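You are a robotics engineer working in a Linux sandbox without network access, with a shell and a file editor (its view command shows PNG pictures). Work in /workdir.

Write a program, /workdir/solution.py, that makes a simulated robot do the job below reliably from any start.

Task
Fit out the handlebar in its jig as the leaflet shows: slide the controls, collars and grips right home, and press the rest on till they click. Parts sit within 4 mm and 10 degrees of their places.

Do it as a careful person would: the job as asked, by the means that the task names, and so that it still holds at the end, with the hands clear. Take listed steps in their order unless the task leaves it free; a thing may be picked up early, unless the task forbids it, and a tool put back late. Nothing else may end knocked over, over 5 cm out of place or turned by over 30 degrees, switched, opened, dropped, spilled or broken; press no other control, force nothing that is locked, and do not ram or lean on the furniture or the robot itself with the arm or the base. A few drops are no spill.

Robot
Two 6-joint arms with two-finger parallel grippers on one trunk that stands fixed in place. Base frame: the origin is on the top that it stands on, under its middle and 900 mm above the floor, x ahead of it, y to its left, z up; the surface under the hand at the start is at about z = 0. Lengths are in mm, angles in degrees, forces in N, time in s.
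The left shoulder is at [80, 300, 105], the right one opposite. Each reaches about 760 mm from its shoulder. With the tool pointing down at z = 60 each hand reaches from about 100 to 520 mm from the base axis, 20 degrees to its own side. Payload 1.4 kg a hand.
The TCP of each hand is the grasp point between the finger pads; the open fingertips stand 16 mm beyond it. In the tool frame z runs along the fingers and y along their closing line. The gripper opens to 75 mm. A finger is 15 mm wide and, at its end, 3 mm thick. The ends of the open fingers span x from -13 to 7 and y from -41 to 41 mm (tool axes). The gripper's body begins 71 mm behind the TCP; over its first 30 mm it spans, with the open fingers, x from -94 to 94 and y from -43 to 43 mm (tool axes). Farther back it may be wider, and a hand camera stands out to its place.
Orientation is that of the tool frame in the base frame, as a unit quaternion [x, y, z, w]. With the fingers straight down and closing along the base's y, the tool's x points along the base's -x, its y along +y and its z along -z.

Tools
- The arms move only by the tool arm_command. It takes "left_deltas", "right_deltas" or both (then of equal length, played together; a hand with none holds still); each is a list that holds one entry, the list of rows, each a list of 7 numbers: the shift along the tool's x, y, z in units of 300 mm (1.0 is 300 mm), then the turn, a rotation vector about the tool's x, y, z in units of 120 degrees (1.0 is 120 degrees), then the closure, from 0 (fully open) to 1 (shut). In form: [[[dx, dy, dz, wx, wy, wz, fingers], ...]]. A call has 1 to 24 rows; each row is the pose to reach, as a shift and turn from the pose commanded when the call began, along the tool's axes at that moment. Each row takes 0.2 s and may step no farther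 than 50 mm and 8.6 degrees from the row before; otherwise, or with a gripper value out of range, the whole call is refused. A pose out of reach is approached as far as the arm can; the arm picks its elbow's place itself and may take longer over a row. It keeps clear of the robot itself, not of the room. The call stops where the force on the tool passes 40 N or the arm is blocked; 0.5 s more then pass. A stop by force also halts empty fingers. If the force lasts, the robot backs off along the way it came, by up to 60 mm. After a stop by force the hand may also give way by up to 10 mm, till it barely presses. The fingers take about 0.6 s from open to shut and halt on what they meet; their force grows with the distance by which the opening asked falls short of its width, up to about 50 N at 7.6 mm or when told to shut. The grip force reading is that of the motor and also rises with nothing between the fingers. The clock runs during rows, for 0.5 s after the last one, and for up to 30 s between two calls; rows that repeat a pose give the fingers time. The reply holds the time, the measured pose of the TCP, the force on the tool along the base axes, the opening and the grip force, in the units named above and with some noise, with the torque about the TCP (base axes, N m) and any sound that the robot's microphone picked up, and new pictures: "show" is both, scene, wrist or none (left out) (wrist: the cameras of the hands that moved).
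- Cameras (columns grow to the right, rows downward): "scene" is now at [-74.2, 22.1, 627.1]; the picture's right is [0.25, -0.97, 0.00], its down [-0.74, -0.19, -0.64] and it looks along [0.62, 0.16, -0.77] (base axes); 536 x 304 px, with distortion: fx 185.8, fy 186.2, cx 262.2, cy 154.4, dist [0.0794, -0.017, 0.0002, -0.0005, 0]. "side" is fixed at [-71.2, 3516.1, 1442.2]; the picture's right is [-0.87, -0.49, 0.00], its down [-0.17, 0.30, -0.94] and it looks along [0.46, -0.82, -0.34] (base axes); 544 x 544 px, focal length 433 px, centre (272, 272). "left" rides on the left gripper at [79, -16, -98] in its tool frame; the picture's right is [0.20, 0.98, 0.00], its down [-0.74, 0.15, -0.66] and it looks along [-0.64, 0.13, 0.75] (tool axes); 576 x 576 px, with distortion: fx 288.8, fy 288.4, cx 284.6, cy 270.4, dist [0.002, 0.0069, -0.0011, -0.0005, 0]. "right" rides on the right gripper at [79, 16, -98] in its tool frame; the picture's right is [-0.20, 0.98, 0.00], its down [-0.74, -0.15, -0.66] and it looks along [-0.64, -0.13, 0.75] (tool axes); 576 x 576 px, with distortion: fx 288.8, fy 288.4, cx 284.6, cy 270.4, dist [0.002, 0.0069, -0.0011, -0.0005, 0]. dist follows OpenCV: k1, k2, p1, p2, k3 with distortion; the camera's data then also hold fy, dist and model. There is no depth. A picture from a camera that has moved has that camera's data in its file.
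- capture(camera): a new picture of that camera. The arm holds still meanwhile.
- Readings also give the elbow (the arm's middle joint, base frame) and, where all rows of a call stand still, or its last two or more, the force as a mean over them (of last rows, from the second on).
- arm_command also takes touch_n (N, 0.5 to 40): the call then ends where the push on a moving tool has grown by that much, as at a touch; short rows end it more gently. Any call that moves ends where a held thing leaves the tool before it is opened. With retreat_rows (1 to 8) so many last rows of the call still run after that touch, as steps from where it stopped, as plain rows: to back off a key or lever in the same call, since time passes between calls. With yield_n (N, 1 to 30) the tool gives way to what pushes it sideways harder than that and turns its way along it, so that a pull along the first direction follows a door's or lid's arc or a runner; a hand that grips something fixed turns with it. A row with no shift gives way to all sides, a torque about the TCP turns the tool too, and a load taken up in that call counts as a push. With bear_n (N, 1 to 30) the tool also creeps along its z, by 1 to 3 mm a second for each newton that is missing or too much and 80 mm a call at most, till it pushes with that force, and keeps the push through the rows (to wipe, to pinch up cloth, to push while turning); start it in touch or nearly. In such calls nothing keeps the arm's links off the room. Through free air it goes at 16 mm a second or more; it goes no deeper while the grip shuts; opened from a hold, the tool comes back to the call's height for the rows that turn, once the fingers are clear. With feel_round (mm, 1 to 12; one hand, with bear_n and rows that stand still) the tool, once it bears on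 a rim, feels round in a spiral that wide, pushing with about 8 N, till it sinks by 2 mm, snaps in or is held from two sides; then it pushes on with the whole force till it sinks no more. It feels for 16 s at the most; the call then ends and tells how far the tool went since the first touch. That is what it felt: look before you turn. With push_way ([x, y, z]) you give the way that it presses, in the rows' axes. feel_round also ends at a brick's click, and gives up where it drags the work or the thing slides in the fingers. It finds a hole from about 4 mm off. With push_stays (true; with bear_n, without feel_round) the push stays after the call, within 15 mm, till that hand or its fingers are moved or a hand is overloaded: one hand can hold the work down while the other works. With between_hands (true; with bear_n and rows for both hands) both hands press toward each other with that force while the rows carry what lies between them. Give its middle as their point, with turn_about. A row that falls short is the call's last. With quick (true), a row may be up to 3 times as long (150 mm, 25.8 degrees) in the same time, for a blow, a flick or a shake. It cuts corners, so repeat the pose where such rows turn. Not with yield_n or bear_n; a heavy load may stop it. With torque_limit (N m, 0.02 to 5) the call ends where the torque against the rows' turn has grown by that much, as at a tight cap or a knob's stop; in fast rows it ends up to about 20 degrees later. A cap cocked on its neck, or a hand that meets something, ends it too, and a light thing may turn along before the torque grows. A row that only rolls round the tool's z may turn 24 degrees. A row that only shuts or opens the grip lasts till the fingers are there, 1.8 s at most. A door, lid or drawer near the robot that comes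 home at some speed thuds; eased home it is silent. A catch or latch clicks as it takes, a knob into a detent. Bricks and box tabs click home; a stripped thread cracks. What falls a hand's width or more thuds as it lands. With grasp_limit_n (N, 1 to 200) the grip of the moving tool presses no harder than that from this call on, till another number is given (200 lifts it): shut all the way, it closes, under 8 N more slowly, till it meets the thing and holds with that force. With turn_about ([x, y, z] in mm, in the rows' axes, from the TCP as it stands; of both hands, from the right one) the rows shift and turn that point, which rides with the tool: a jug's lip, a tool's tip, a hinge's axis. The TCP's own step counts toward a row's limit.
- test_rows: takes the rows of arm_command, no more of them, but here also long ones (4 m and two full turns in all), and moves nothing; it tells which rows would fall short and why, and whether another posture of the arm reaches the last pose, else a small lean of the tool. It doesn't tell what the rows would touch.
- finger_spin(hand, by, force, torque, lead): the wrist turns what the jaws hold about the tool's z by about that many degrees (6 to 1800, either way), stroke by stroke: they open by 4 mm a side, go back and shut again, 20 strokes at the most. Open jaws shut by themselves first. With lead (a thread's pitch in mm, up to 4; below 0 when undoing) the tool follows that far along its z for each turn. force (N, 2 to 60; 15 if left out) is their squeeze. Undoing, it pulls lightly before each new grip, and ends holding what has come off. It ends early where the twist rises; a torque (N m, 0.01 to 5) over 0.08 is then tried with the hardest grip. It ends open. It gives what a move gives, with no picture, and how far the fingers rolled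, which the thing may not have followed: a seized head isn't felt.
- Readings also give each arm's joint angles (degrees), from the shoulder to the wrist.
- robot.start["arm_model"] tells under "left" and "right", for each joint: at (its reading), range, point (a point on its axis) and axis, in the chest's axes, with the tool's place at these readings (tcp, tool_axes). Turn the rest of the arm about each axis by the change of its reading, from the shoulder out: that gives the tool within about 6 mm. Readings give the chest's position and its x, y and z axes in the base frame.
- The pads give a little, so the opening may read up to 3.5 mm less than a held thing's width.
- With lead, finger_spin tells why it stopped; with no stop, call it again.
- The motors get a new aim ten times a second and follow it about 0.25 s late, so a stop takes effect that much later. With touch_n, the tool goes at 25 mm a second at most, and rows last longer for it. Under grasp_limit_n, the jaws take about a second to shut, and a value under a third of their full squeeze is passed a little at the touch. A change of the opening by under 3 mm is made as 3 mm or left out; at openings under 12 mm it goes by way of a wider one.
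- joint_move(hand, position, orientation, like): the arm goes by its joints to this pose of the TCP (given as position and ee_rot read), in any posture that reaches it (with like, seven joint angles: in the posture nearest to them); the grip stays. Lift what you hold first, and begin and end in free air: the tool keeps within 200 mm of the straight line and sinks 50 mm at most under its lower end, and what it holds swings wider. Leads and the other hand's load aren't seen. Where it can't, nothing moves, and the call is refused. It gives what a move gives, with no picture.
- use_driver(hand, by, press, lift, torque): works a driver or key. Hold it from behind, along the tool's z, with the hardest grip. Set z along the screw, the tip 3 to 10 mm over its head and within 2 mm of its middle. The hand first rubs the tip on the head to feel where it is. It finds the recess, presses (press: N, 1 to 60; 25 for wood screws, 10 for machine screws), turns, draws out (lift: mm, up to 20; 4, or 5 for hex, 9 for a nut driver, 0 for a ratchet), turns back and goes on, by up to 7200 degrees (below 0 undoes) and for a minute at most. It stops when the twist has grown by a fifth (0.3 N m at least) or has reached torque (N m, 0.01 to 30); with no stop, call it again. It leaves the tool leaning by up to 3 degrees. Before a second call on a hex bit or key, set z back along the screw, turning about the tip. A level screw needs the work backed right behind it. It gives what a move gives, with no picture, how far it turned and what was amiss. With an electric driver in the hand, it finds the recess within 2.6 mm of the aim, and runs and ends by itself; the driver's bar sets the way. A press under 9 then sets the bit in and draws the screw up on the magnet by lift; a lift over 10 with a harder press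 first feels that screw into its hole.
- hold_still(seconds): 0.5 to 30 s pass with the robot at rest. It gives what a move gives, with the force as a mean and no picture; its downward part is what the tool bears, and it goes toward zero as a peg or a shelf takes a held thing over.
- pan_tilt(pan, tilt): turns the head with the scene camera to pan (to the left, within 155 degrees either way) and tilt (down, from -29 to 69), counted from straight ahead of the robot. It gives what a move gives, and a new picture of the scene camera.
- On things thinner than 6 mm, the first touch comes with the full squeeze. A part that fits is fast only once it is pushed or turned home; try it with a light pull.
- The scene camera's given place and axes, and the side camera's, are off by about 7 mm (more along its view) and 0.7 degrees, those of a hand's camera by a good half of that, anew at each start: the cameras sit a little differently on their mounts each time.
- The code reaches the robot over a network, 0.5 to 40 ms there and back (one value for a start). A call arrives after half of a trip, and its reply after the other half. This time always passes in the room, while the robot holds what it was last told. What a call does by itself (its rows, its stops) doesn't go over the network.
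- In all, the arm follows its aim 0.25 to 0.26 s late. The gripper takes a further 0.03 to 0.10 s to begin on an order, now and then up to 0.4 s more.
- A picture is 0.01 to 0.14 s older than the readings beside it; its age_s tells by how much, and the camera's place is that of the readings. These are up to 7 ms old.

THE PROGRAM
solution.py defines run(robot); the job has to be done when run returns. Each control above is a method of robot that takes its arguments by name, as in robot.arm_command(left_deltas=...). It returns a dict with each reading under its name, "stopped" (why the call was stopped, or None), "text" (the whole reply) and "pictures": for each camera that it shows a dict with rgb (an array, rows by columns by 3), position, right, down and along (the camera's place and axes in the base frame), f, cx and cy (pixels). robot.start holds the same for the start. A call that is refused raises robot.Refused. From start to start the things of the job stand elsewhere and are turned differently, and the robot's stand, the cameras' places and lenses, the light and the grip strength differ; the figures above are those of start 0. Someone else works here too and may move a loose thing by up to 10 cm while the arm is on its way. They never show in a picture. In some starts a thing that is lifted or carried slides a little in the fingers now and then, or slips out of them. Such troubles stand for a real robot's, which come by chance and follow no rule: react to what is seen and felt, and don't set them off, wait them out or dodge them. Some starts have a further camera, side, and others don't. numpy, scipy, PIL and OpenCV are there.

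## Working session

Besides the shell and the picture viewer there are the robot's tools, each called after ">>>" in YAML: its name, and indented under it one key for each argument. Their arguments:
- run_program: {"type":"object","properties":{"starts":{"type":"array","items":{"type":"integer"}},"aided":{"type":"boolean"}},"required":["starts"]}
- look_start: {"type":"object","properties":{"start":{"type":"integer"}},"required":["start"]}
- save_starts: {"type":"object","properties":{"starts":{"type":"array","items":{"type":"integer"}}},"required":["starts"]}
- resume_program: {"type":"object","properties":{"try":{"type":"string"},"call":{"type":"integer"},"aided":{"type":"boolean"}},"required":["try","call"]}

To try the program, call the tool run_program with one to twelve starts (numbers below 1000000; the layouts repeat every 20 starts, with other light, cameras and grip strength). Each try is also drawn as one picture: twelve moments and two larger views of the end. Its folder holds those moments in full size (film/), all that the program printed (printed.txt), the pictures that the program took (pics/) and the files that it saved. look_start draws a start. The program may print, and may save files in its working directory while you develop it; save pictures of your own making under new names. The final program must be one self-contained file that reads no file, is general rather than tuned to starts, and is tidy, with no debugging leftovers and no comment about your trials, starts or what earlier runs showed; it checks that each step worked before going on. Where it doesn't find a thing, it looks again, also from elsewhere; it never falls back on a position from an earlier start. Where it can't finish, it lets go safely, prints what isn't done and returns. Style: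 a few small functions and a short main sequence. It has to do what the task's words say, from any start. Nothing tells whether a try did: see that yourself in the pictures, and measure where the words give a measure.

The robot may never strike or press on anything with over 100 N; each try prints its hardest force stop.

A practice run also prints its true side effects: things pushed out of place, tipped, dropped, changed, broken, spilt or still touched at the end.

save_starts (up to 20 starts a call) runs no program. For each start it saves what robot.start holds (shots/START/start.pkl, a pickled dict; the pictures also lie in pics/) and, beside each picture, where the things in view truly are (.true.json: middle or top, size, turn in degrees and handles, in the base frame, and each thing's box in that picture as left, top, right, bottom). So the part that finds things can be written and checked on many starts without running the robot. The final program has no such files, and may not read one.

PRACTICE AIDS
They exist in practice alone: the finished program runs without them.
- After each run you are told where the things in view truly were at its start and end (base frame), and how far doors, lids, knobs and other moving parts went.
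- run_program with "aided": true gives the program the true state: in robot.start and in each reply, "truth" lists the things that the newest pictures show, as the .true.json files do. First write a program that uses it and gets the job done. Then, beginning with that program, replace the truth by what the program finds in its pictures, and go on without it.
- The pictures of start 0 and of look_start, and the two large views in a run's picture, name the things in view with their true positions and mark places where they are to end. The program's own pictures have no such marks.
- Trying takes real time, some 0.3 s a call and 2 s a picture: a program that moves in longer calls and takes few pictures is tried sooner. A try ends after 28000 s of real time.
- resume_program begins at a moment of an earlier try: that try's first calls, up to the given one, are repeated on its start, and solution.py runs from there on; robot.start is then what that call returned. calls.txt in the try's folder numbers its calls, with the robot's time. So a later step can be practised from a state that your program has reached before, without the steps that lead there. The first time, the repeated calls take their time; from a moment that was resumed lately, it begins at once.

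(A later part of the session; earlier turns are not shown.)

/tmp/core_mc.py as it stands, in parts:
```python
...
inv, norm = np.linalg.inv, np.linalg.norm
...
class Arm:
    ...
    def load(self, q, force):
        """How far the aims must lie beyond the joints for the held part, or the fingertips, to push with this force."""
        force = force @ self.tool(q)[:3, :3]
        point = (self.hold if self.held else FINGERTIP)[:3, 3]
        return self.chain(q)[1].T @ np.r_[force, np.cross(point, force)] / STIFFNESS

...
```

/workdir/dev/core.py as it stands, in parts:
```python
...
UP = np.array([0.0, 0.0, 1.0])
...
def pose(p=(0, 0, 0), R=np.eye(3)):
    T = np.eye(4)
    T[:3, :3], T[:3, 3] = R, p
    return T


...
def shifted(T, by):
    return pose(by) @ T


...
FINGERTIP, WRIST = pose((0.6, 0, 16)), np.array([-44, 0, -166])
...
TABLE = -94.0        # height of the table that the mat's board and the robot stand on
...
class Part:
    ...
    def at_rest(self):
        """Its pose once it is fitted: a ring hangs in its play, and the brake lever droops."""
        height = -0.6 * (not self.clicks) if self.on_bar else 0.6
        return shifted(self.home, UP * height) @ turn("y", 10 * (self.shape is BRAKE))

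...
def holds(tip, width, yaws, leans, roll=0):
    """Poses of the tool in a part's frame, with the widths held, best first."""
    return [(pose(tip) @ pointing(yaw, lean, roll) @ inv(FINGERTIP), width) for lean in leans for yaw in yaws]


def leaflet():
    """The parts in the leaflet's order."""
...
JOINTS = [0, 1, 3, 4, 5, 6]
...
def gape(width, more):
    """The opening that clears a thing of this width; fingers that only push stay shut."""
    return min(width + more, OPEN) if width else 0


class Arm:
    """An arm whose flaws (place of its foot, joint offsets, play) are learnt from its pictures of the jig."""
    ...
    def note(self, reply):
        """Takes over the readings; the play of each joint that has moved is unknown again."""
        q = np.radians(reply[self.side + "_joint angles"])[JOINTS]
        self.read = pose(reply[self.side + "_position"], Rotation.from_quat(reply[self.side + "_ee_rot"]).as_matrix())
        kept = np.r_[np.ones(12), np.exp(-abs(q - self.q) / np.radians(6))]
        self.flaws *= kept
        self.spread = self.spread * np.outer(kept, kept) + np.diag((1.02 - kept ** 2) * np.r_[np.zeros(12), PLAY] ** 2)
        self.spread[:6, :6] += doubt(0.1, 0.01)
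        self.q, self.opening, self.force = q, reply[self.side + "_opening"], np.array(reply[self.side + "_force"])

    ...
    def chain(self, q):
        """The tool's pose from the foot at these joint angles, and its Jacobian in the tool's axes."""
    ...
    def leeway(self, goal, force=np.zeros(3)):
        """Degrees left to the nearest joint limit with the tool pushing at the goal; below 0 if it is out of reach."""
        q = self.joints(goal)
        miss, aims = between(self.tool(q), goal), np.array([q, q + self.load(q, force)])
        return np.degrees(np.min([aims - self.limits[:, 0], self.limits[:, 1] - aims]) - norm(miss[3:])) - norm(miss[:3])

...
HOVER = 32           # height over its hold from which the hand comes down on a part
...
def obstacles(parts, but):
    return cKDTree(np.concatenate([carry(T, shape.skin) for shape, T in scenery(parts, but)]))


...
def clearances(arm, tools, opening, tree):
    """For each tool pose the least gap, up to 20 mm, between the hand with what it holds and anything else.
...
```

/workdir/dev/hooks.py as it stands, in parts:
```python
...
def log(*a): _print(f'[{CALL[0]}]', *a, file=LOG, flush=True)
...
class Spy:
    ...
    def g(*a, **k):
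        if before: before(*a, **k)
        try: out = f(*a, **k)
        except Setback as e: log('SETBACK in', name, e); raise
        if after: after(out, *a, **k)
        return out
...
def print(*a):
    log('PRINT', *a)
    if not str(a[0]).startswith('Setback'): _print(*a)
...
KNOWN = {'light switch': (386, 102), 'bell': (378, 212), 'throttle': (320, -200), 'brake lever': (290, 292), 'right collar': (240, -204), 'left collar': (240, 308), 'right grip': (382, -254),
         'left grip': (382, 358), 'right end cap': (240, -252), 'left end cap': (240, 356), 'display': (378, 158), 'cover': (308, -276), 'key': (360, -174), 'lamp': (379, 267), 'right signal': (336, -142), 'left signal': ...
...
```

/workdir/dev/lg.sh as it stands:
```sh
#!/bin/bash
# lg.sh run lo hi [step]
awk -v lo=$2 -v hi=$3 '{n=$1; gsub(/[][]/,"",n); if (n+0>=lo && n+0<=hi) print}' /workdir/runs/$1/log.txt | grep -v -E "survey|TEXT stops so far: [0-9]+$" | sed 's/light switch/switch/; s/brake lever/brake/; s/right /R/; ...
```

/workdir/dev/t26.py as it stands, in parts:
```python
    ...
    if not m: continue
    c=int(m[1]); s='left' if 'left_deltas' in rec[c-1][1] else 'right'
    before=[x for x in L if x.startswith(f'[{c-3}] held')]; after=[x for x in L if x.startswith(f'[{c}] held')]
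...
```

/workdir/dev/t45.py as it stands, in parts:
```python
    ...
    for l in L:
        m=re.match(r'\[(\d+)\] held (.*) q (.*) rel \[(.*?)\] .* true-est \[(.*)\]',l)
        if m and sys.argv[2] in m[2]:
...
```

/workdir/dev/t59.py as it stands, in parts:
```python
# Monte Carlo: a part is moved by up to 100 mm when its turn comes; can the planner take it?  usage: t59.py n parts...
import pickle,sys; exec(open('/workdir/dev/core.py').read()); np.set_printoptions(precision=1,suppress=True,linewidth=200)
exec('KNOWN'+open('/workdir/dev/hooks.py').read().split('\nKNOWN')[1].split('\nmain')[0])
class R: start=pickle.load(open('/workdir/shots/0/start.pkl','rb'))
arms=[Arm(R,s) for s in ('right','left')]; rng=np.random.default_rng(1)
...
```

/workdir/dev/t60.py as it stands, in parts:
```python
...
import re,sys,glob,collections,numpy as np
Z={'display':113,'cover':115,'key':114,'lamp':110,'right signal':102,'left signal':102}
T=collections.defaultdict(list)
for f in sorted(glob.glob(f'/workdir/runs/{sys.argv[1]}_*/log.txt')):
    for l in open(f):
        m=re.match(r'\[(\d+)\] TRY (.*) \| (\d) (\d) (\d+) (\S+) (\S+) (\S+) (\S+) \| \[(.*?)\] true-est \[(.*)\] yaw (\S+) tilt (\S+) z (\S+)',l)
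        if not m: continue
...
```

```bash
cd /workdir && cat > dev/t61.py <<'E'
# true pose of the part per call through each insertion.  usage: t61.py run part [starts]
import pickle,re,sys,glob,numpy as np
H={'display':(256,70,113),'cover':(256,70,115),'key':(210,70,114),'lamp':(317,70,110),'right signal':(317,28,102),'left signal':(317,112,102)}
name=sys.argv[2]; key={'display':'speed display'}.get(name,name.split()[-1])
for f in sorted(glob.glob(f'/workdir/runs/{sys.argv[1]}_*/log.txt')):
    if sys.argv[3:] and f[-10:-8] not in sys.argv[3:]: continue
    rec=pickle.load(open(f.replace('log.txt','rec.pkl'),'rb'))['rec']; L=open(f).read().split('\n'); last=None
    for l in L:
        m=re.match(r'\[(\d+)\] held (.*) q',l)
        if m and m[2]==name:
            if last is None or int(m[1])!=last: prev,last=last,int(m[1])
        m=re.match(r'\[(\d+)\] TRY (.*) \| (\d) (\d)',l)
        if m and m[2]==name:
            out=[]
            for c in range(prev,last):
                r=rec[c-1][2]; t=[t for t in r.get('truth') or [] if key in t['name']]
                if not t: continue
                t=min(t,key=lambda t:np.linalg.norm(np.subtract(t['centre'],H[name]))); d=np.subtract(t['centre'],H[name])
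                out.append('%2d %2d %2d t%-2d'%(*d,t['tilt']))
            print(f[-10:-8],m[1],'V'+m[3],'c'+m[4],' | '.join(out))
E
python dev/t61.py 019 "left signal" 61 62 58 57 55 56
```

```text
55 417 V2 c0 -2  0 11 t10 | -3 -3  5 t10 | -4 -3  5 t10 | -2 -3  4 t1  | -2  6  4 t1  | -2  6  4 t1 
55 429 V0 c1 -1  1 17 t10 | -1 -1  3 t10 | -2  1  2 t10 | -1  1  1 t1  | -1  1  1 t1 
55 445 V1 c0 -1  2 13 t10 | -2 -3  5 t10 | -2 -3  5 t10 | -2 -3  5 t10 | -2 -3  5 t10 |  0 -3  4 t1  |  0 -5  4 t1 
55 457 V2 c1  1  0 13 t10 | -1 -3  4 t10 | -3 -2  5 t10 |  0 -2  4 t1  | -1  1  3 t0 
56 603 V1 c1  0  1 13 t10 | -3 -4  5 t9  | -3 -4  5 t10 | -3 -4  5 t10 | -3 -5  5 t11 | -2 -3  4 t0  | -1 -3  4 t0 
56 612 V2 c0 -1 -1 16 t10 | -4 -7  4 t8  | -5 -8  4 t9  | -4 -6  4 t1  |  2 -7  4 t1  |  3 -7  4 t1 
56 626 V0 c0  0  0 17 t10 | -2 -4  5 t9  | -5 -9  5 t9  | -4 -7  4 t1  | -1 -7  4 t1 
56 636 V2 c0 -1 -2 14 t9  | -3 -6  4 t9  | -5 -8  5 t9  | -4 -7  4 t1  |  2 -8  4 t1 
56 665 V2 c1 -1 -1 22 t2  | -1 -3  4 t5  |  1  2  2 t5  |  1  2  0 t5  |  0  1  0 t1  |  0  1  0 t1  | -1  0  1 t0 
57 676 V1 c1  1  0 10 t7  |  0 -3  4 t7  |  0 -1  1 t7  | -1 -1  1 t7  | -1 -1  1 t7  |  0 -1  0 t3  |  1  1  0 t3 
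57 690 V2 c0  0 -1 12 t6  |  0 -4  4 t6  | -4 -2  5 t7  | -2 -3  4 t3  | -1 -3  4 t3 
57 698 V0 c1  0  0 12 t6  |  0 -3  4 t6  | -4 -1  5 t7  |  0  0  0 t3  |  0  1  1 t3 
57 715 V2 c0 -3  2 12 t7  | -4 -3  5 t7  | -7 -2  5 t7  | -4 -3  4 t2  | -4 -4  4 t2  | -4 -4  4 t2 
57 727 V2 c1 -4  1 16 t12 | -5 -1  4 t12 |  2  0  1 t11 |  1 -1  0 t2  |  0  1  1 t2 
58 416 V0 c1  2  0 13 t9  |  2 -2  4 t10 | -2  0  2 t10 | -1  1  0 t1  |  0 -1  1 t1 
58 428 V1 c1  1 -1 11 t10 |  1 -2  3 t10 | -1  0  2 t9  | -1  0  2 t10 | -1  0  2 t10 | -1  0  1 t1  | -1  1  1 t1 
58 438 V2 c1  0  1 12 t10 |  0 -3  4 t10 | -4  0  4 t10 |  0  0  0 t1  |  0 -1  1 t0 
58 455 V2 c0  1  0 14 t10 | -2 -4  5 t9  | -4 -3  5 t10 | -3 -2  4 t1  | -1  9  4 t2  | -1  9  4 t2 
58 470 V2 c0 -3 -2 13 t10 | -3 -4  4 t10 | 17  3 -1 t7  | 15  2 -1 t3  | 14  2 -1 t3  | 13 -5  0 t3  | 13 -5  0 t3 
58 481 V2 c0 -1  1 13 t10 | -2 -2  5 t10 | -4 -2  5 t10 | -3 -2  4 t1  | -2 -5  4 t1 
58 490 V2 c0 -2 -1 17 t9  | -3 -4  4 t10 | 18  2 -1 t7  | 15  1 -1 t3  | 15  1 -1 t3  | 13  5  0 t3  | 13  5  0 t3 
58 499 V2 c1  0  2 13 t10 | -1  0  1 t10 | -2  1  2 t10 | -1  1  1 t1  | -1  1  1 t1 
61 393 V0 c0  0  0 15 t10 | -2 -3  5 t10 | -9 -2  5 t9  | -6 -3  4 t0  | -3  5  4 t1  | -3  5  4 t1 
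61 406 V1 c0 -1  0 14 t10 | -2 -5  5 t10 | -2 -5  5 t10 | -3 -5  5 t10 | -3 -5  5 t11 | -1 -5  4 t1  | -2  5  4 t1  | -2  5  4 t1 
61 417 V2 c0 -2  1 14 t10 | -3 -4  5 t10 | -9 -3  5 t10 | -6 -3  4 t1  | -2  5  4 t1  | -2  5  4 t1 
61 428 V2 c0 -2  1 10 t9  | -3 -3  5 t9  | -9 -1  5 t9  | -6 -2  4 t0  | -2  8  4 t1  | -2  8  4 t1 
61 441 V2 c1 -3  1 20 t9  | -4 -1  4 t9  |  2  0  1 t9  |  0  0  0 t1  |  0 -1  0 t1 
62 399 V2 c1  2  1 11 t10 |  1 -1  3 t10 | -1  0  2 t10 |  0  0  0 t1  |  1 -1  0 t1 
62 413 V0 c1  4 -1 15 t10 |  3 -3  4 t10 | -3 -2  5 t10 |  0  0  0 t0  |  1  1  0 t0 
62 430 V1 c0  5  0 16 t10 |  3 -4  4 t9  |  3 -4  4 t10 |  3 -4  4 t10 |  3 -4  4 t10 |  5 -4  4 t1  |  5  4  4 t1  |  5  4  4 t1 
62 443 V2 c0  7 -1 12 t10 |  6 -5  4 t9  |  2 -3  5 t10 |  4 -3  4 t1  |  5  6  4 t2  |  5  6  4 t2 
62 454 V2 c0  3 -1 12 t10 |  3 -2  4 t9  | 23  0 -4 t7  | 22 -3 -6 t2  | 22 -3 -6 t2  | 20 -9 -4 t3  | 20 -9 -4 t3 
62 463 V2 c0  6  1 15 t10 |  3 -5  5 t10 | -2 -2  5 t10 |  1 -2  4 t1  |  1 -3  4 t1 
62 476 V2 c0  3 -1 13 t9  |  3 -2  4 t9  | 18  2 -2 t7  | 15  1 -1 t3  | 15  1 -1 t3  | 13  4  0 t3  | 13  4  0 t3 
62 489 V2 c1  5  0  9 t10 |  4 -3  5 t10 |  0 -2  5 t11 | -3  0  3 t10 |  0  0  0 t1  |  0  1  0 t1  | -1  1  1 t1 
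```

```bash
cd /workdir && export OMP_NUM_THREADS=1 OPENBLAS_NUM_THREADS=1; cat dev/t40.py; cat > dev/t62.py <<'E'
# descent in insert: shift of the fingertips by the readings, by the aims, and true shift of the part. usage: t62.py run part [starts]
import pickle,re,sys,glob; exec(open('/workdir/dev/core.py').read()); np.set_printoptions(precision=1,suppress=True,linewidth=200)
H={'display':(256,70,113),'cover':(256,70,115),'key':(210,70,114),'lamp':(317,70,110),'right signal':(317,28,102),'left signal':(317,112,102)}
class R: start=pickle.load(open('/workdir/shots/0/start.pkl','rb'))
A={s:Arm(R,s) for s in('left','right')}
name=sys.argv[2]; key={'display':'speed display'}.get(name,name.split()[-1]); S=[]
for f in sorted(glob.glob(f'/workdir/runs/{sys.argv[1]}_*/log.txt')):
    if sys.argv[3:] and f[-10:-8] not in sys.argv[3:]: continue
    rec=pickle.load(open(f.replace('log.txt','rec.pkl'),'rb'))['rec']; L=open(f).read().split('\n'); last=None
    for l in L:
        m=re.match(r'\[(\d+)\] held (.*) q',l)
        if m and m[2]==name:
            if last is None or int(m[1])!=last: prev,last=last,int(m[1])
        m=re.match(r'\[(\d+)\] TRY (.*) \| (\d) (\d)',l)
        if m and m[2]==name:
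            side='left' if 'left_deltas' in rec[prev-1][1] else 'right'; a=A[side]
            tip=lambda q:(a.chain(q)[0]@FINGERTIP)[:3,3]
            q=lambda c:np.radians(rec[c-1][2][side+'_joint angles'])[JOINTS]
            aim=lambda c:rec[c][2]['aims'][side][0]
            def tr(c):
                t=[t for t in rec[c-1][2].get('truth') or [] if key in t['name']]
                return np.array(min(t,key=lambda t:norm(np.subtract(t['centre'],H[name])))['centre'])
            c=prev+1; S.append(np.r_[tr(c)-tr(prev),tip(q(c))-tip(q(prev))])
            if sys.argv[3:]: print(f[-10:-8],c,'V'+m[3],'true',tr(c)-tr(prev),'read',tip(q(c))-tip(q(prev)),'dq',np.degrees(q(c)-q(prev)),'aim-q before',np.degrees(aim(prev)-q(prev)),'after',np.degrees(aim(c)-q(c)))
print(name,len(S),'true/read shift mean',np.mean(S,0),'sd',np.std(S,0))
E
python dev/t62.py 019 "left signal" 61 58; for p in display cover key lamp "right signal" "left signal"; do python dev/t62.py 019 "$p"; done
```

```text
# t40.py run side key lo hi : per call tool reading, force, opening, truth of a part
import pickle,sys,numpy as np
np.set_printoptions(precision=1,suppress=True,linewidth=220,floatmode='fixed')
rec=pickle.load(open(f'/workdir/runs/{sys.argv[1]}/rec.pkl','rb'))['rec']; side,key=sys.argv[2:4]
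for i in range(int(sys.argv[4]),int(sys.argv[5])+1):
    n,k,r=rec[i-1]
    t=[(x['centre'],x['yaw'],x['tilt']) for x in r.get('truth') or [] if key in x['name']]
    print(i,n[:3],len(k.get(side+'_deltas',[[]])[0]),'P' if k.get('show') else ' ',np.array(r[side+'_position']),'F',np.array(r[side+'_force']),'M',r[side+'_moment'],'op',r[side+'_opening'],r.get('heard') or '',(r['stopped'] or '')[-40:],t if k.get('show') else '')
58 412 V0 true [ 0. -2. -9.] read [-1.2 -1.2 -9. ] dq [ 0.3 -0.8  3.5 -2.8  0.6 -0.4] aim-q before [ 0.6 -2.   1.4 -1.2  1.   0.6] after [ 0.5 -0.9  1.  -1.   0.3 -0.5]
58 422 V1 true [ 0. -1. -8.] read [-0.8 -0.7 -7.6] dq [ 0.1 -0.3  2.2 -1.8  0.1 -0.4] aim-q before [ 0.1 -0.4 -0.5  0.1  0.2 -0.2] after [ 0.4 -0.8  0.8 -0.6  0.1 -0.5]
58 434 V2 true [ 0. -4. -8.] read [-1.5 -2.8 -7.3] dq [ 0.1 -0.4  2.2 -1.2  0.2  0.1] aim-q before [ 0.1 -0.4 -0.6  0.1  0.2 -0.1] after [ 0.2 -0.7  1.2 -1.5 -0.4  0.6]
58 450 V2 true [-3. -4. -9.] read [ -3.7  -3.2 -10.5] dq [ 0.  -0.3  2.4 -1.  -0.7  0.1] aim-q before [-0.  -0.2 -0.6  0.3  0.1  0.2] after [-0.4 -0.7  1.3 -1.5 -0.9  0.9]
58 464 V2 true [ 0. -2. -9.] read [-1.5 -1.1 -8.7] dq [ 0.2 -2.   5.7 -3.5  0.3  0.1] aim-q before [ 0.2 -0.2 -0.6 -0.1  0.2  0.1] after [ 0.4 -0.8  1.  -1.4  0.5  0.9]
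58 477 V2 true [-1. -3. -8.] read [-1.1 -3.1 -8.9] dq [-0.1 -0.6  2.8 -1.7 -0.2  0.2] aim-q before [ 0.1 -0.1 -0.6  0.   0.1  0.2] after [-0.3 -0.5  1.  -1.1 -1.4  0.7]
58 484 V2 true [ -1.  -3. -13.] read [ -3.6  -1.5 -11.3] dq [ 0.4 -1.6  5.5 -2.9  0.4  0.7] aim-q before [-0.3  1.8 -1.9  1.1 -0.6 -0.7] after [ 0.3 -0.6  0.9 -1.3  0.8  0.6]
58 495 V2 true [ -1.  -2. -12.] read [  0.2  -2.4 -11.8] dq [-0.2 -0.3  3.  -2.2 -0.2  0.1] aim-q before [-0.  -0.3 -0.4  0.2  0.1  0.1] after [-0.2 -1.   1.1 -0.5 -1.4  0.3]
61 388 V0 true [ -2.  -3. -10.] read [-2.3 -2.9 -9.9] dq [ 0.1 -0.6  3.1 -1.8  0.   0.1] aim-q before [-0.1 -0.3 -0.3  0.1  0.3  0.1] after [ 0.  -1.3  1.3 -1.4 -0.8  0.9]
61 399 V1 true [-1. -5. -9.] read [-2.8 -4.2 -9.4] dq [ 0.2 -1.1  3.9 -2.2  0.3  0.1] aim-q before [ 0.  -0.4 -0.4  0.1  0.2  0.1] after [ 0.2 -0.5  0.6 -0.5  0.1  1. ]
61 412 V2 true [-1. -5. -9.] read [-2.  -4.4 -8.3] dq [ 0.1 -1.4  4.2 -2.5  0.3  0.1] aim-q before [ 0.  -0.6  0.  -0.1  0.3 -0. ] after [ 0.3 -0.7  1.  -0.6  0.1  0.9]
61 423 V2 true [-1. -4. -5.] read [-1.5 -2.6 -6.2] dq [ 0.2 -1.2  3.5 -2.4  0.4 -0.4] aim-q before [ 0.3 -1.8  0.5 -0.7  1.1  0.6] after [ 0.3 -0.6  0.8 -0.4  0.2 -0.4]
61 437 V2 true [ -1.  -2. -16.] read [ -3.3  -2.  -15.6] dq [ 0.3  0.8  2.1 -0.5  0.3  0.5] aim-q before [ 0.1  0.1 -0.1  0.3  0.2  0.3] after [ 0.3  2.7 -0.4  0.2  0.5  0.9]
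left signal 13 true/read shift mean [-0.9 -3.1 -9.6 -1.9 -2.5 -9.6] sd [0.8 1.2 2.6 1.1 1.1 2.3]
display 63 true/read shift mean [-2.4  2.6 -8.4 -2.7  2.4 -8.8] sd [0.8 0.8 1.3 0.9 0.9 1.4]
cover 48 true/read shift mean [-0.8 -1.6 -8.3 -0.8 -1.3 -8.1] sd [0.8 1.1 1.6 1.4 1.2 1.5]
key 40 true/read shift mean [-1.1 -2.3 -8.8 -1.2 -2.1 -8.9] sd [0.8 1.3 2.2 1.  1.3 2. ]
lamp 45 true/read shift mean [-1.6  1.9 -9.3 -1.6  1.9 -9.4] sd [0.9 0.9 1.6 1.2 0.9 1.5]
right signal 57 true/read shift mean [-1.3 -2.4 -9.3 -1.6 -2.2 -9.3] sd [1.  1.4 1.5 1.3 1.6 1.5]
left signal 60 true/read shift mean [-1.1 -2.9 -9.3 -1.4 -2.6 -9.4] sd [1.1 1.6 2.8 1.4 1.6 2.7]
```

```bash
cd /workdir && W=175 dev/lg.sh 019_start53 230 300 | grep -v "TEXT joint F" | sed 's/lamp //' | awk 'NR<9 || /TRY|press|let_go|TEXT|seen|PRINT/' | tail -18; echo; W=175 dev/lg.sh 019_start56 313 476 | grep -v "TEXT joint F" | sed 's/Rsignal //' | awk 'NR<8 || /press|let_go|TEXT|seen|PRINT|back/'; python dev/t40.py 019_start53 left lamp 281 297 | cut -c1-150
```

```text
[230] >> pick
[230] PLAN Lt 586.9 lean 20 [-90, -90] 32
[232] seen q j76 76 rel [59.8 195.7 -78.6 0.1 -0.1 0.8] tcp [-1.4 6.9 41.9] f [-4.1 1. -0.9] op 47.8 d [2.2 1.3 1.7] -90 t 0
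[234] seen q 75 rel [60.9 195.4 -79. -0. -0.1 1. ] tcp [-0.1 4.8 11.6] f [-0.4 0.9 1.8] op 47.8 d [1.1 1.5 2.1] -90 t 0
[237] held q j66 41 72 rel [60. 199. -58.1 -5.8 -0.3 1.7] tcp [0.4 -1.9 21.8] f [0.4 0.4 -1.3] op 31.7 d [1. -3. -1.5] -89 t 1
[239] held q j75 72 73 rel [0.9 0.1 25.8 -1.3 0.7 0.1] tcp [0.2 -2. 21.8] f [-1.7 3. -3.7] op 31.7 d [0.1 -4.1 -3.7] -91 t 5
[239] >> insert
[241] held q j76 75 76 rel [-1.9 -0.6 13. 6.4 -6.5 -0.1] tcp [0.2 -2.3 22. ] f [2.2 -2.1 0.2] op 31.7 d [1.8 -3.4 -4. ] -90 t 15
[250] TRY | 1 1 0 0.0 -5.4 0.4 2.3 | [1.1 0.6] d [0.8 -4.1 -4.8] -90 t 8 z 25.3
[260] TRY | 2 1 0 0.0 -5.3 0.3 2.6 | [1.1 0.6] d [1.6 -3.9 -3.9] -91 t 8 z 25.4
[270] TRY | 0 1 0 0.0 -5.3 0.3 2.6 | [1.1 0.6] d [1.6 -3.8 -4.9] -91 t 8 z 25.4
[284] TRY | 2 1 1 0.0 -5.0 0.3 2.7 | [0. 0.] d [1.5 -3.6 -4.7] -91 t 8 z 25.3
[284] >> press
[292] >> let_go
[297] seen q j76 88 rel [-0.2 -0.5 1.6 0.1 -0.7 -1.3] tcp [0.9 0.5 66.6] f [-3.2 2.7 -2.2] op 41.8 d [0.2 0.6 0.4] -92 t 0
[297] PRINT Setback: the is not home.
[300] PRINT Setback: there is no room to take the lamp.

[313] >> pick
[313] PLAN right t 795.3 lean 30 [30, 30] 19.2
[315] seen q 73 rel [70.1 -169.5 -77.6 0. -0. 4.9] tcp [-5.9 -6.4 56. ] f [-1.9 -2.3 -0.6] op 35.4 d [1.1 -0.5 0.5] -90 t 0
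[318] seen q 45 rel [70.2 -171.3 -78.9 0. 0. 0.1] tcp [-7.2 -3.4 23.6] f [1. 0.8 -0.8] op 35.4 d [1. 1.3 1.7] -90 t 0
[321] held q 47 44 rel [71.2 -171.2 -46.7 -0.1 0.3 0.2] tcp [-6.6 -4.5 22.6] f [-0.8 -0.1 -1.9] op 18.6 d [0.9 1.2 0.6] -86 t 1
[323] held q j76 50 59 rel [0.2 -1.5 26.1 -0. -0.2 -0.3] tcp [-6.7 -3.9 23.1] f [-1.3 -2.4 -2.7] op 18.6 d [1. 1.5 -0.3] -87 t 2
[323] >> insert
[438] >> press
[446] >> let_go
[451] seen q j82 97 rel [0.2 -0. 2.2 -0.2 -0. 0.1] tcp [-14.7 -13. 64.9] f [0.6 -1.7 -2. ] op 29.6 d [0. -0. -0.3] -135 t 0
[451] PRINT Setback: the is not home.
[455] >> back_up
[457] seen q j77 90 rel [0.4 0.1 1.9 -0.4 0.8 0. ] tcp [-2.9 0.8 74.8] f [-4.2 3.5 -3.3] op 0.0 d [-0.4 -0.2 0. ] -135 t 0
[459] seen q j76 70 rel [0.4 -0.2 0.6 0.3 0.6 0.1] tcp [-2.7 1. 44.9] f [0.1 0.7 -1.2] op 0.0 d [-0.3 0.3 1.3] -135 t 0
[461] seen q j77 68 rel [0.4 -0.3 0.7 -0.2 0.8 0. ] tcp [-1.3 1.3 44.3] f [-0.6 0.3 -0.7] op 0.0 d [-0.3 0.2 1.2] -135 t 0
[462] >> press
[470] >> let_go
[475] seen q j82 88 rel [0.3 0.1 1.9 0.1 0.8 -0. ] tcp [-4.1 5.9 84.5] f [-3.3 2.6 -3. ] op 0.0 d [-0.3 -0.1 -0. ] -136 t 0
[475] PRINT Setback: the is not home.
281 arm 21   [313.4  73.9 138.0] F [0.8 2.7 3.4] M [0.09, -0.09, 0.02] op 31.7   
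282 arm 21   [319.3  78.9 136.4] F [ 2.4 -0.8  5.8] M [0.02, -0.06, 0.03] op 31.7   
283 arm 19   [318.4  79.9 137.5] F [2.2 0.0 4.1] M [0.0, -0.12, -0.01] op 31.7   
284 arm 2 P [318.4  79.9 137.5] F [ 2.1 -0.9  3.7] M [-0.05, -0.06, 0.02] op 31.7   [([318.0, 68.0, 111.0], -91.0, 8)]
285 arm 5   [318.8  79.5 136.1] F [2.0 1.4 6.7] M [-0.08, -0.01, 0.01] op 31.7   
286 arm 4   [318.9  79.6 135.2] F [ 0.2  0.6 13.2] M [-0.09, 0.0, 0.02] op 31.7   
287 arm 4   [318.6  79.5 134.9] F [ 1.4 -0.1 18.4] M [-0.1, 0.01, -0.03] op 31.7   
288 arm 4   [317.9  80.3 134.0] F [ 0.3  1.4 22.9] M [-0.14, 0.03, -0.01] op 31.7   
289 arm 4   [317.5  80.6 129.9] F [ 0.2  0.6 26.1] M [-0.17, -0.02, -0.01] op 31.7   
290 arm 5   [317.4  80.6 129.5] F [ 0.3  0.0 32.7] M [-0.22, -0.02, 0.01] op 31.7   
291 arm 7   [319.4  79.6 136.4] F [-1.1  1.3  5.2] M [-0.11, -0.02, -0.02] op 31.7   
292 arm 3   [319.6  79.7 136.7] F [-0.5  0.6  3.0] M [-0.09, -0.03, -0.04] op 31.7   
293 joi 0   [319.8  79.9 136.7] F [-0.2  0.8  3.3] M [-0.08, -0.04, -0.04] op 31.7   
294 arm 3   [319.8  79.9 136.8] F [ 0.3  0.2 -0.2] M [0.01, -0.01, 0.02] op 41.8   
295 joi 0   [319.8  79.9 136.8] F [-0.1 -0.9 -0.5] M [-0.01, 0.0, -0.02] op 41.8   
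296 arm 9   [320.4  81.4 177.4] F [-2.9  1.7 -2.6] M [0.05, -0.03, 0.01] op 41.8   
297 arm 2 P [320.5  81.4 177.4] F [-3.2  2.7 -2.2] M [0.01, -0.06, 0.04] op 41.8   [([317.0, 70.0, 111.0], -92.0, 0)]
```

```bash
cd /workdir && python dev/t40.py 019_start56 right signal 438 446 | cut -c1-190;  python dev/t40.py 019_start56 left signal 461 470 | cut -c1-190; cat > dev/t63.py <<'E'
import pickle,glob,numpy as np,collections
for key,H in (('signal',[(317,28),(317,112)]),('key',[(210,70)])):
    out=collections.defaultdict(list)
    for f in sorted(glob.glob('/workdir/runs/01[2-9]*/rec.pkl')):
        try: rec=pickle.load(open(f,'rb'))['rec']
        except Exception: continue
        last={}
        for n,k,r in rec:
            if not k.get('show'): continue
            for t in r.get('truth') or []:
                for h in H:
                    if key in t['name'] and np.hypot(t['centre'][0]-h[0],t['centre'][1]-h[1])<3 and t['centre'][2]<(104 if key=='signal' else 116): last[h]=t
        for t in last.values(): out[t['centre'][2]].append(int(t['yaw']))
    for z in out: print(key,z,sorted(out[z]))
E
python dev/t63.py
```

```text
438 arm 2 P [311.3  17.2 116.1] F [ 0.0 -2.6  0.9] M [-0.07, -0.02, 0.0] op 18.6   [([336.0, -142.0, 24.0], -90.0, 0), ([315.0, 26.0, 106.0], -88.0, 3)]
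439 arm 10   [311.7  14.8 114.8] F [ 1.3 -0.2  7.8] M [0.05, -0.07, -0.02] op 18.6   
440 arm 6   [311.0  13.4 113.8] F [ 0.0  0.1 13.1] M [0.1, -0.06, 0.0] op 18.6   
441 arm 6   [310.9  12.9 113.1] F [-0.7 -0.4 17.2] M [0.16, -0.12, 0.0] op 18.6   
442 arm 6   [310.4  10.9 107.2] F [ 0.8  0.9 23.1] M [0.13, -0.15, 0.0] op 18.4   
443 arm 6   [310.5  10.0 106.4] F [ 0.2 -0.1 27.4] M [0.19, -0.19, 0.0] op 18.4   
444 arm 6   [310.0  10.1 105.8] F [ 0.3 -1.5 32.5] M [0.22, -0.18, -0.01] op 18.6   
445 arm 12   [312.7  15.8 115.8] F [-1.8 -3.1 -0.2] M [0.03, 0.04, -0.03] op 18.6   
446 arm 3   [312.7  16.1 116.2] F [-0.6 -1.0  0.3] M [-0.03, 0.01, 0.02] op 18.6   
461 arm 2 P [319.3  40.6 131.8] F [-0.6  0.3 -0.7] M [-0.01, 0.01, -0.01] op 0.0   [([336.0, -142.0, 24.0], -90.0, 0), ([317.0, 28.0, 103.0], -135.0, 0)]
462 arm 5   [320.0  40.9 129.4] F [ 2.3 -3.5  3.6] M [0.07, 0.03, 0.03] op 0.0   
463 arm 6   [319.2  41.4 128.3] F [ 2.2 -2.9  9.1] M [0.05, -0.02, 0.07] op 0.0   
464 arm 5   [317.7  42.7 127.3] F [ 0.6 -0.8 11.8] M [0.01, -0.08, 0.05] op 0.0   
465 arm 5   [317.4  43.4 126.6] F [ 1.0 -1.8 17.4] M [0.01, -0.12, 0.03] op 0.0   
466 arm 4   [316.1  44.2 124.6] F [ 2.3 -2.5 22.4] M [-0.06, -0.14, 0.08] op 0.0   
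467 arm 5   [316.0  44.5 123.8] F [ 0.3 -1.1 26.4] M [-0.01, -0.14, 0.01] op 0.0   
468 arm 5   [315.5  44.6 119.9] F [ 0.8 -0.1 29.6] M [-0.06, -0.2, 0.09] op 0.0   
469 arm 8   [318.6  41.4 128.3] F [ 0.9 -2.2  4.0] M [0.02, -0.03, 0.05] op 0.0   
470 arm 3   [318.9  41.4 129.2] F [ 1.6 -3.8  1.3] M [0.03, 0.03, 0.05] op 0.0   
signal 101.0 [-91]
signal 102.0 [-134, -131, -126, -123, -121, -121, -120, -120, -119, -119, -119, -94, -93, -93, -92, -91, -91, -91, -91, -91, -90, -90, -90, -90, -90, -90, -90, -90, -90, -90, -89, -89, -88, -86, -86, -38, -31, -30, -29]
signal 103.0 [-138, -96, -93, -92, -85, -63, -29]
key 115.0 [-147, -117, -67]
key 114.0 [-150, -150, -149, -132, -121, -121, -121, -120, -120, -120, -119, -91, -91, -90, -90, -90, -90, -89, -89, -89, -89, -89, -89, -89, -88, -30, -30, -29, 151]
```

```bash
cd /workdir && cat dev/t42.py | head -30; python dev/t42.py 019 2>&1 | cut -c1-220 | tail -20
```

```text
# force step at which each part snapped (reading before / ramp index)
import pickle,sys,glob,re,numpy as np
for d in sorted(glob.glob(f'/workdir/runs/{sys.argv[1]}_start*')):
    rec=pickle.load(open(d+'/rec.pkl','rb'))['rec']; o=[]; part=None
    for l in open(d+'/log.txt'):
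        m=re.match(r'\[(\d+)\] PLAN (.*) (left|right) t.* ([\d.]+)$',l.strip())
        if m: part,side,w=m[2],m[3],float(m[4])
        m=re.match(r'\[(\d+)\] >> press',l)
        if m:
            c=int(m[1]); F=[]; s=''
            for i in range(c,min(c+12,len(rec))):
                n,k,r=rec[i]
                if k.get('show'): break
                f=np.linalg.norm(r[side+'_force'])
                if 'snap' in str(r.get('heard')): s+='%.0f<%s '%(max(F,default=0),'*'*str(r.get('heard')).count('snap'))
                F.append(f)
            o.append(part.replace('left ','L').replace('right ','R')[:5]+('(p)' if w==0 else '')+' '+(s or 'NO%.0f '%max(F)))
    print(d[-2:],'| '.join(o)[:230])
52 displ 23<* | cover 14<* | key 8<* | lamp 19<* | Rsign 20<* | Lsign 22<* 
53 displ 23<* | cover 20<* | key 0<* | lamp NO33 | Rsign 15<* | Lsign 20<* 
54 displ 23<* | cover 18<* | key 8<* | lamp 13<* | Rsign 18<* | Lsign 19<* 
55 cover 18<* | key 10<* | lamp 6<* | Rsign 23<* | Lsign 18<* 
56 displ 21<* | cover 17<* | key 8<* | lamp 7<* | Rsign NO33 | Rsign(p) NO30 | Rsign(p) NO31 | Rsign(p) NO31 | Rsign(p) NO30 | Rsign(p) NO32 | Lsign 17<* 
57 displ NO34 | cover 13<* | key NO7 | lamp 18<* | Rsign 12<* | Lsign 23<* 
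58 displ 24<* | cover 16<* | key 7<* | lamp 13<* | Rsign 18<* | Lsign 14<* 
59 displ 21<* | cover 7<* | key 8<* | lamp 6<* | Rsign 12<* | Lsign 18<* 
60 displ 22<* | cover 18<* | key 9<* | lamp 14<* | Rsign 14<* | Lsign 6<* 
61 cover 21<* | key NO5 | lamp 14<* | Rsign 12<* | Lsign 15<* 
62 displ 21<* | cover 18<* | key 8<* | lamp 7<* | Rsign 15<* | Lsign 9<* 
63 displ 22<* | cover 13<* | key 8<* | lamp 12<* | Rsign 14<* | Lsign 16<* 
```

```bash
cd /workdir && cat > dev/t64.py <<'E'
import pickle,glob,numpy as np,collections
for f in sorted(glob.glob('/workdir/runs/01[2-9]*/rec.pkl')):
    try: rec=pickle.load(open(f,'rb'))['rec']
    except Exception: continue
    out=[]; gone=[]; prev=None
    for i,(n,k,r) in enumerate(rec):
        S=[t for t in r.get('truth') or [] if 'signal' in t['name']] if k.get('show') else []
        for t in S:
            c=t['centre']
            if 45<c[2]<70 and c[1]<-130 and len(gone)<2 and (not gone or i-gone[-1][1]>15): gone.append(('near' if c[0]<360 else 'far',i))
            if abs(c[0]-317)<3 and min(abs(c[1]-28),abs(c[1]-112))<3 and c[2]<104:
                s='%s %d/%d'%('RL'[c[1]>70],c[2],t['yaw']+90)
                if not any(o[0]==s[0] and o.split()[1][:3]==s.split()[1][:3] and abs(int(o.split('/')[1])-int(s.split('/')[1]))<3 for o in out): out.append(s)
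    if out and (gone and gone[0][0]=='far' or any(abs(int(o.split('/')[1]))>35 for o in out)): print(f.split('/')[3],[g[0] for g in gone],out)
E
python dev/t64.py
```

```text
012_start22 ['far'] ['L 102/-2', 'L 101/-1']
014_start34 ['far'] ['R 102/-1', 'R 102/-4']
014_start35 ['far', 'far'] ['R 103/0', 'R 102/-1', 'R 103/-3']
014_start40 ['far'] ['R 103/0', 'R 102/-2']
017_start34 ['near', 'far'] ['R 102/-1', 'L 101/53', 'L 102/52']
017_start40 ['near', 'far'] ['R 102/0', 'R 101/1', 'L 102/60', 'L 101/60']
017_start44 ['near', 'far'] ['R 102/0', 'R 101/0', 'L 103/65', 'L 103/62']
017_start48 ['near', 'far'] ['R 102/0', 'R 101/0', 'L 102/60', 'L 103/59']
017_start49 ['near', 'far'] ['R 102/0', 'R 101/0', 'L 102/60', 'L 101/60']
019_start52 ['near', 'far'] ['R 102/0', 'R 101/0', 'L 102/-39']
019_start53 ['near', 'far'] ['R 102/1', 'R 102/4', 'R 101/4', 'L 102/-40', 'L 103/-42', 'L 102/-44']
019_start56 ['far', 'near'] ['R 103/-45', 'R 103/-42', 'R 102/-44', 'L 103/-3', 'L 102/-3', 'R 103/-48']
```

```bash
cd /workdir && export OMP_NUM_THREADS=1 OPENBLAS_NUM_THREADS=1; cat > dev/t65.py <<'E'
import pickle,sys; exec(open('/workdir/dev/core.py').read()); np.set_printoptions(precision=1,suppress=True,linewidth=200)
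exec('KNOWN'+open('/workdir/dev/hooks.py').read().split('\nKNOWN')[1].split('\nmain')[0])
class R: start=pickle.load(open('/workdir/shots/0/start.pkl','rb'))
arms=[Arm(R,s) for s in ('right','left')]
for a in arms: a.base=pose((-250,-70,TABLE))
def table(parts,part,tip,width,tag):
    tree=obstacles(parts,part)
    for arm in arms:
        rows=[]
        for lean in (10,15,20,25,30,40):
            o=[]
            for yaw in range(-120,121,15):
                hold=holds(tip,width,[yaw],[lean])[0][0]; A,B=part.pose@hold,part.home@hold
                l1=min(arm.leeway(A),arm.leeway(shifted(A,UP*HOVER))); l2=min(arm.leeway(B),arm.leeway(shifted(B,UP*20)))
                if min(l1,l2)<2: continue
                c1=clearances(arm,[A,shifted(A,UP*HOVER)],gape(width,16),tree).min(); c2=clearances(arm,[B,shifted(B,UP*20)],gape(width,8),tree).min()
                if min(c1,c2)>2.5: o.append('%d:c%.0f/%.0f l%.0f/%.0f'%(yaw,c1,c2,l1,l2))
            if o: print(tag,arm.side,lean,' '.join(o))
def setup(k):
    parts=leaflet()
    for i,p in enumerate(parts): p.pose=p.at_rest() if i<k else pose(np.r_[np.subtract(KNOWN[p.name],(250,70)),0],p.home[:3,:3])@p.lying
    return parts
parts=setup(12); table(parts,parts[12],(0,0,10),13.6,'key')
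parts=setup(14); table(parts,parts[14],(0,0,10),19.2,'near>R'); parts[14].pose,parts[15].pose=parts[15].pose,parts[14].pose; table(parts,parts[14],(0,0,10),19.2,'far>R')
parts=setup(15); table(parts,parts[15],(0,0,10),19.2,'far>L'); parts[15].pose=setup(0)[14].pose; table(parts,parts[15],(0,0,10),19.2,'near>L')
E
python dev/t65.py
```

```text
key right 15 15:c9/3 l39/8
key right 20 15:c9/4 l45/13
key right 25 15:c9/5 l50/17
key right 30 15:c8/5 l44/21 30:c9/3 l44/30
key right 40 15:c7/4 l33/30 30:c8/4 l33/41
key left 40 -15:c6/4 l39/33 0:c6/4 l17/22
near>R right 10 15:c5/4 l33/7 60:c10/3 l32/8 75:c10/5 l30/8 90:c10/8 l28/6 105:c10/5 l26/5
near>R right 15 15:c6/5 l39/14 30:c10/3 l39/16 45:c10/3 l39/17 60:c10/5 l37/17 75:c10/8 l34/16 90:c10/8 l31/13 105:c10/6 l27/10 120:c8/6 l23/5
near>R right 20 0:c4/7 l42/15 15:c7/6 l44/20 30:c10/5 l45/24 45:c7/5 l44/26 60:c7/7 l42/25 75:c10/8 l38/24 90:c10/8 l33/20 105:c10/8 l28/15 120:c10/8 l22/8
near>R right 25 0:c6/7 l47/20 15:c9/6 l49/27 30:c4/5 l48/31 60:c6/8 l47/33 75:c9/8 l42/31 90:c9/8 l35/26 105:c9/8 l28/19 120:c9/8 l20/11
near>R right 30 0:c9/7 l46/25 15:c4/4 l43/33 60:c6/7 l46/41 75:c9/7 l46/38 90:c9/7 l38/32 105:c9/7 l28/24 120:c9/7 l17/13
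near>R right 40 60:c6/6 l37/57 75:c8/6 l43/53 90:c8/6 l41/45 105:c8/6 l27/33
near>R left 15 -75:c8/8 l3/20
near>R left 20 -105:c10/8 l7/17 -90:c10/7 l16/22 -30:c3/3 l18/28 -15:c10/4 l10/25
near>R left 25 -120:c9/4 l5/12 -105:c9/7 l19/20 -15:c9/3 l22/31 0:c9/7 l10/25
near>R left 30 -105:c9/5 l28/23 0:c9/7 l18/30
far>R right 25 75:c4/8 l39/31
far>R right 30 30:c6/5 l53/39 60:c3/7 l51/41 75:c7/7 l43/38
far>R right 40 30:c8/5 l41/53 45:c8/6 l43/57 60:c8/6 l48/57 75:c8/6 l52/53 90:c3/6 l38/45
far>R left 25 -90:c6/7 l9/27 -75:c4/5 l22/32
far>R left 30 -90:c5/6 l27/32
far>L right 25 75:c4/4 l39/24
far>L left 25 -90:c6/8 l9/24 -75:c4/8 l22/29
far>L left 30 -90:c5/7 l27/26 -75:c7/7 l36/34 -60:c3/7 l39/39
far>L left 40 -90:c3/6 l47/32 -60:c8/6 l61/49
near>L right 20 15:c7/4 l44/2 30:c10/3 l45/9 45:c7/4 l44/13 60:c7/5 l42/14 75:c10/7 l38/12 90:c10/7 l33/8
near>L right 25 15:c9/4 l49/13 60:c6/3 l47/26 75:c9/4 l42/24 90:c9/6 l35/19 105:c9/7 l28/11
near>L right 30 0:c9/7 l46/9 90:c9/6 l38/28 105:c9/5 l28/19
near>L left 15 -75:c8/8 l3/21
near>L left 20 -105:c10/8 l7/15 -90:c10/8 l16/21 -30:c3/5 l18/30 -15:c10/6 l10/29
near>L left 25 -120:c9/8 l5/9 -105:c9/8 l19/16 -30:c4/5 l30/36 -15:c9/6 l22/34 0:c9/7 l10/30
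near>L left 30 -120:c9/7 l13/8 -105:c9/7 l28/17 -30:c3/5 l39/42 -15:c9/3 l31/40 0:c9/7 l18/35
near>L left 40 -120:c8/6 l25/5 -105:c8/6 l43/18
```

```bash
cd /workdir && export OMP_NUM_THREADS=1 OPENBLAS_NUM_THREADS=1; cat dev/rp.py | head -50; grep -h -m3 -E "held (right|left) signal" runs/019_start62/log.txt | cut -c1-60
```

```text
# helpers for recorded runs: Run(name).shot(call) / .picture(call) / .fits ; CLI: rp.py out scale cols [-f] run:call[:x0,y0,x1,y1] ...
import pickle,sys,os,glob
exec(open('/workdir/dev/core.py').read()); np.set_printoptions(precision=1,suppress=True,linewidth=220)
def v6(T):
    v = between(np.eye(4), T); return np.r_[v[:3], np.degrees(v[3:])]
def shapes(g): return [((FINGERS[n] if n in FINGERS else globals()[n]),T) for n,T in g if n is not None]
class Run:
    def __init__(s,name):
        s.dir=f'/workdir/runs/{name}'; d=pickle.load(open(s.dir+'/rec.pkl','rb')); s.rec,s.fits=d['rec'],d['fits']
        files=sorted((f for f in glob.glob(s.dir+'/pics/*.png') if not os.path.basename(f).startswith('000')),key=lambda f:(int(os.path.basename(f).split('_')[0]),f))
        calls=[(i+1,c) for i,(n,k,r) in enumerate(s.rec) for c in sorted(r.get('pictures') or {})]
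        s.files=dict(zip(calls,files)); s.side={i:c for i,c in calls}
        if len(calls)!=len(files): print('pics',len(files),'calls',len(calls))
    def shot(s,call,side=None):
        side=side or s.side[call]; return dict(s.rec[call-1][2]['pictures'][side],rgb=cv2.imread(s.files[call,side])[...,::-1].copy())
    def picture(s,call,side=None): return Picture(s.shot(call,side))
def overlay(P,items,sc,box=None):
    x0,y0,x1,y1=box or (0,0,*P.size); im=cv2.resize(P.rgb[y0:y1,x0:x1,::-1],None,fx=sc,fy=sc,interpolation=cv2.INTER_CUBIC)
    for group,T,others,col in items:
        pts,_=P.visible(group,T,others)
        for u,v in (P.project(carry(T,pts))-(x0,y0)+0.5)*sc: cv2.circle(im,(int(u),int(v)),0 if sc<1.5 else 1,col,-1)
    return im[::-1,::-1].copy()
def sheet(out,ims,cols):
    H=max(i.shape[0] for i in ims); W=max(i.shape[1] for i in ims); ims=[cv2.copyMakeBorder(i,0,H-i.shape[0],0,W-i.shape[1],0) for i in ims]
    while len(ims)%cols: ims.append(np.zeros_like(ims[0]))
    cv2.imwrite(out,np.vstack([np.hstack(ims[r:r+cols]) for r in range(0,len(ims),cols)]))
if __name__=='__main__':
    a=sys.argv[1:]; fit='-f' in a; a=[x for x in a if x!='-f']; runs={}; ims=[]; box=None
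    for spec in a[3:]:
        p=spec.split(':')
        if p[0]: name=p[0]
        R=runs.get(name) or runs.setdefault(name,Run(name)); call=int(p[1])
        if len(p)>2: box=tuple(map(int,p[2].split(',')))
        items=[(shapes(f['group']),f['out'][0],shapes(f['others']),(0,255,255) if f['group'][0][0]=='JIG' else (255,0,255)) for f in R.fits if f['call']==call and fit]
        im=overlay(R.picture(call),items,float(a[1]),box); cv2.putText(im,f'{name[-2:]}:{call}',(3,14),0,0.5,(0,255,255),1); ims.append(im)
    sheet(a[0],ims,int(a[2]))
[298] held right signal q j71 58 71 rel [  20.3 -169.6  -46.
[300] held right signal q j70 83 88 rel [-2.   2.4 25.1  0.3
[302] held right signal q j72 79 80 rel [-1.9  4.2 12.8  9.2
```

```bash
cd /workdir && export OMP_NUM_THREADS=1 OPENBLAS_NUM_THREADS=1; python dev/rp.py /tmp/a.png 3 4 -f 019_start62:378:230,150,350,290 :381:230,210,350,350 :390 :399 019_start52:365:230,150,350,290 :374:230,210,350,350 019_start62:300 019_start60:374; python dev/rp.py /tmp/b.png 3 4 019_start62:378:230,150,350,290 :381:230,210,350,350 :390 :399; python -c "
import cv2,numpy as np
a,b=cv2.imread('/tmp/a.png'),cv2.imread('/tmp/b.png'); cv2.imwrite('/tmp/a.png',np.vstack([b,a]))"
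```

```text
(no output)
```

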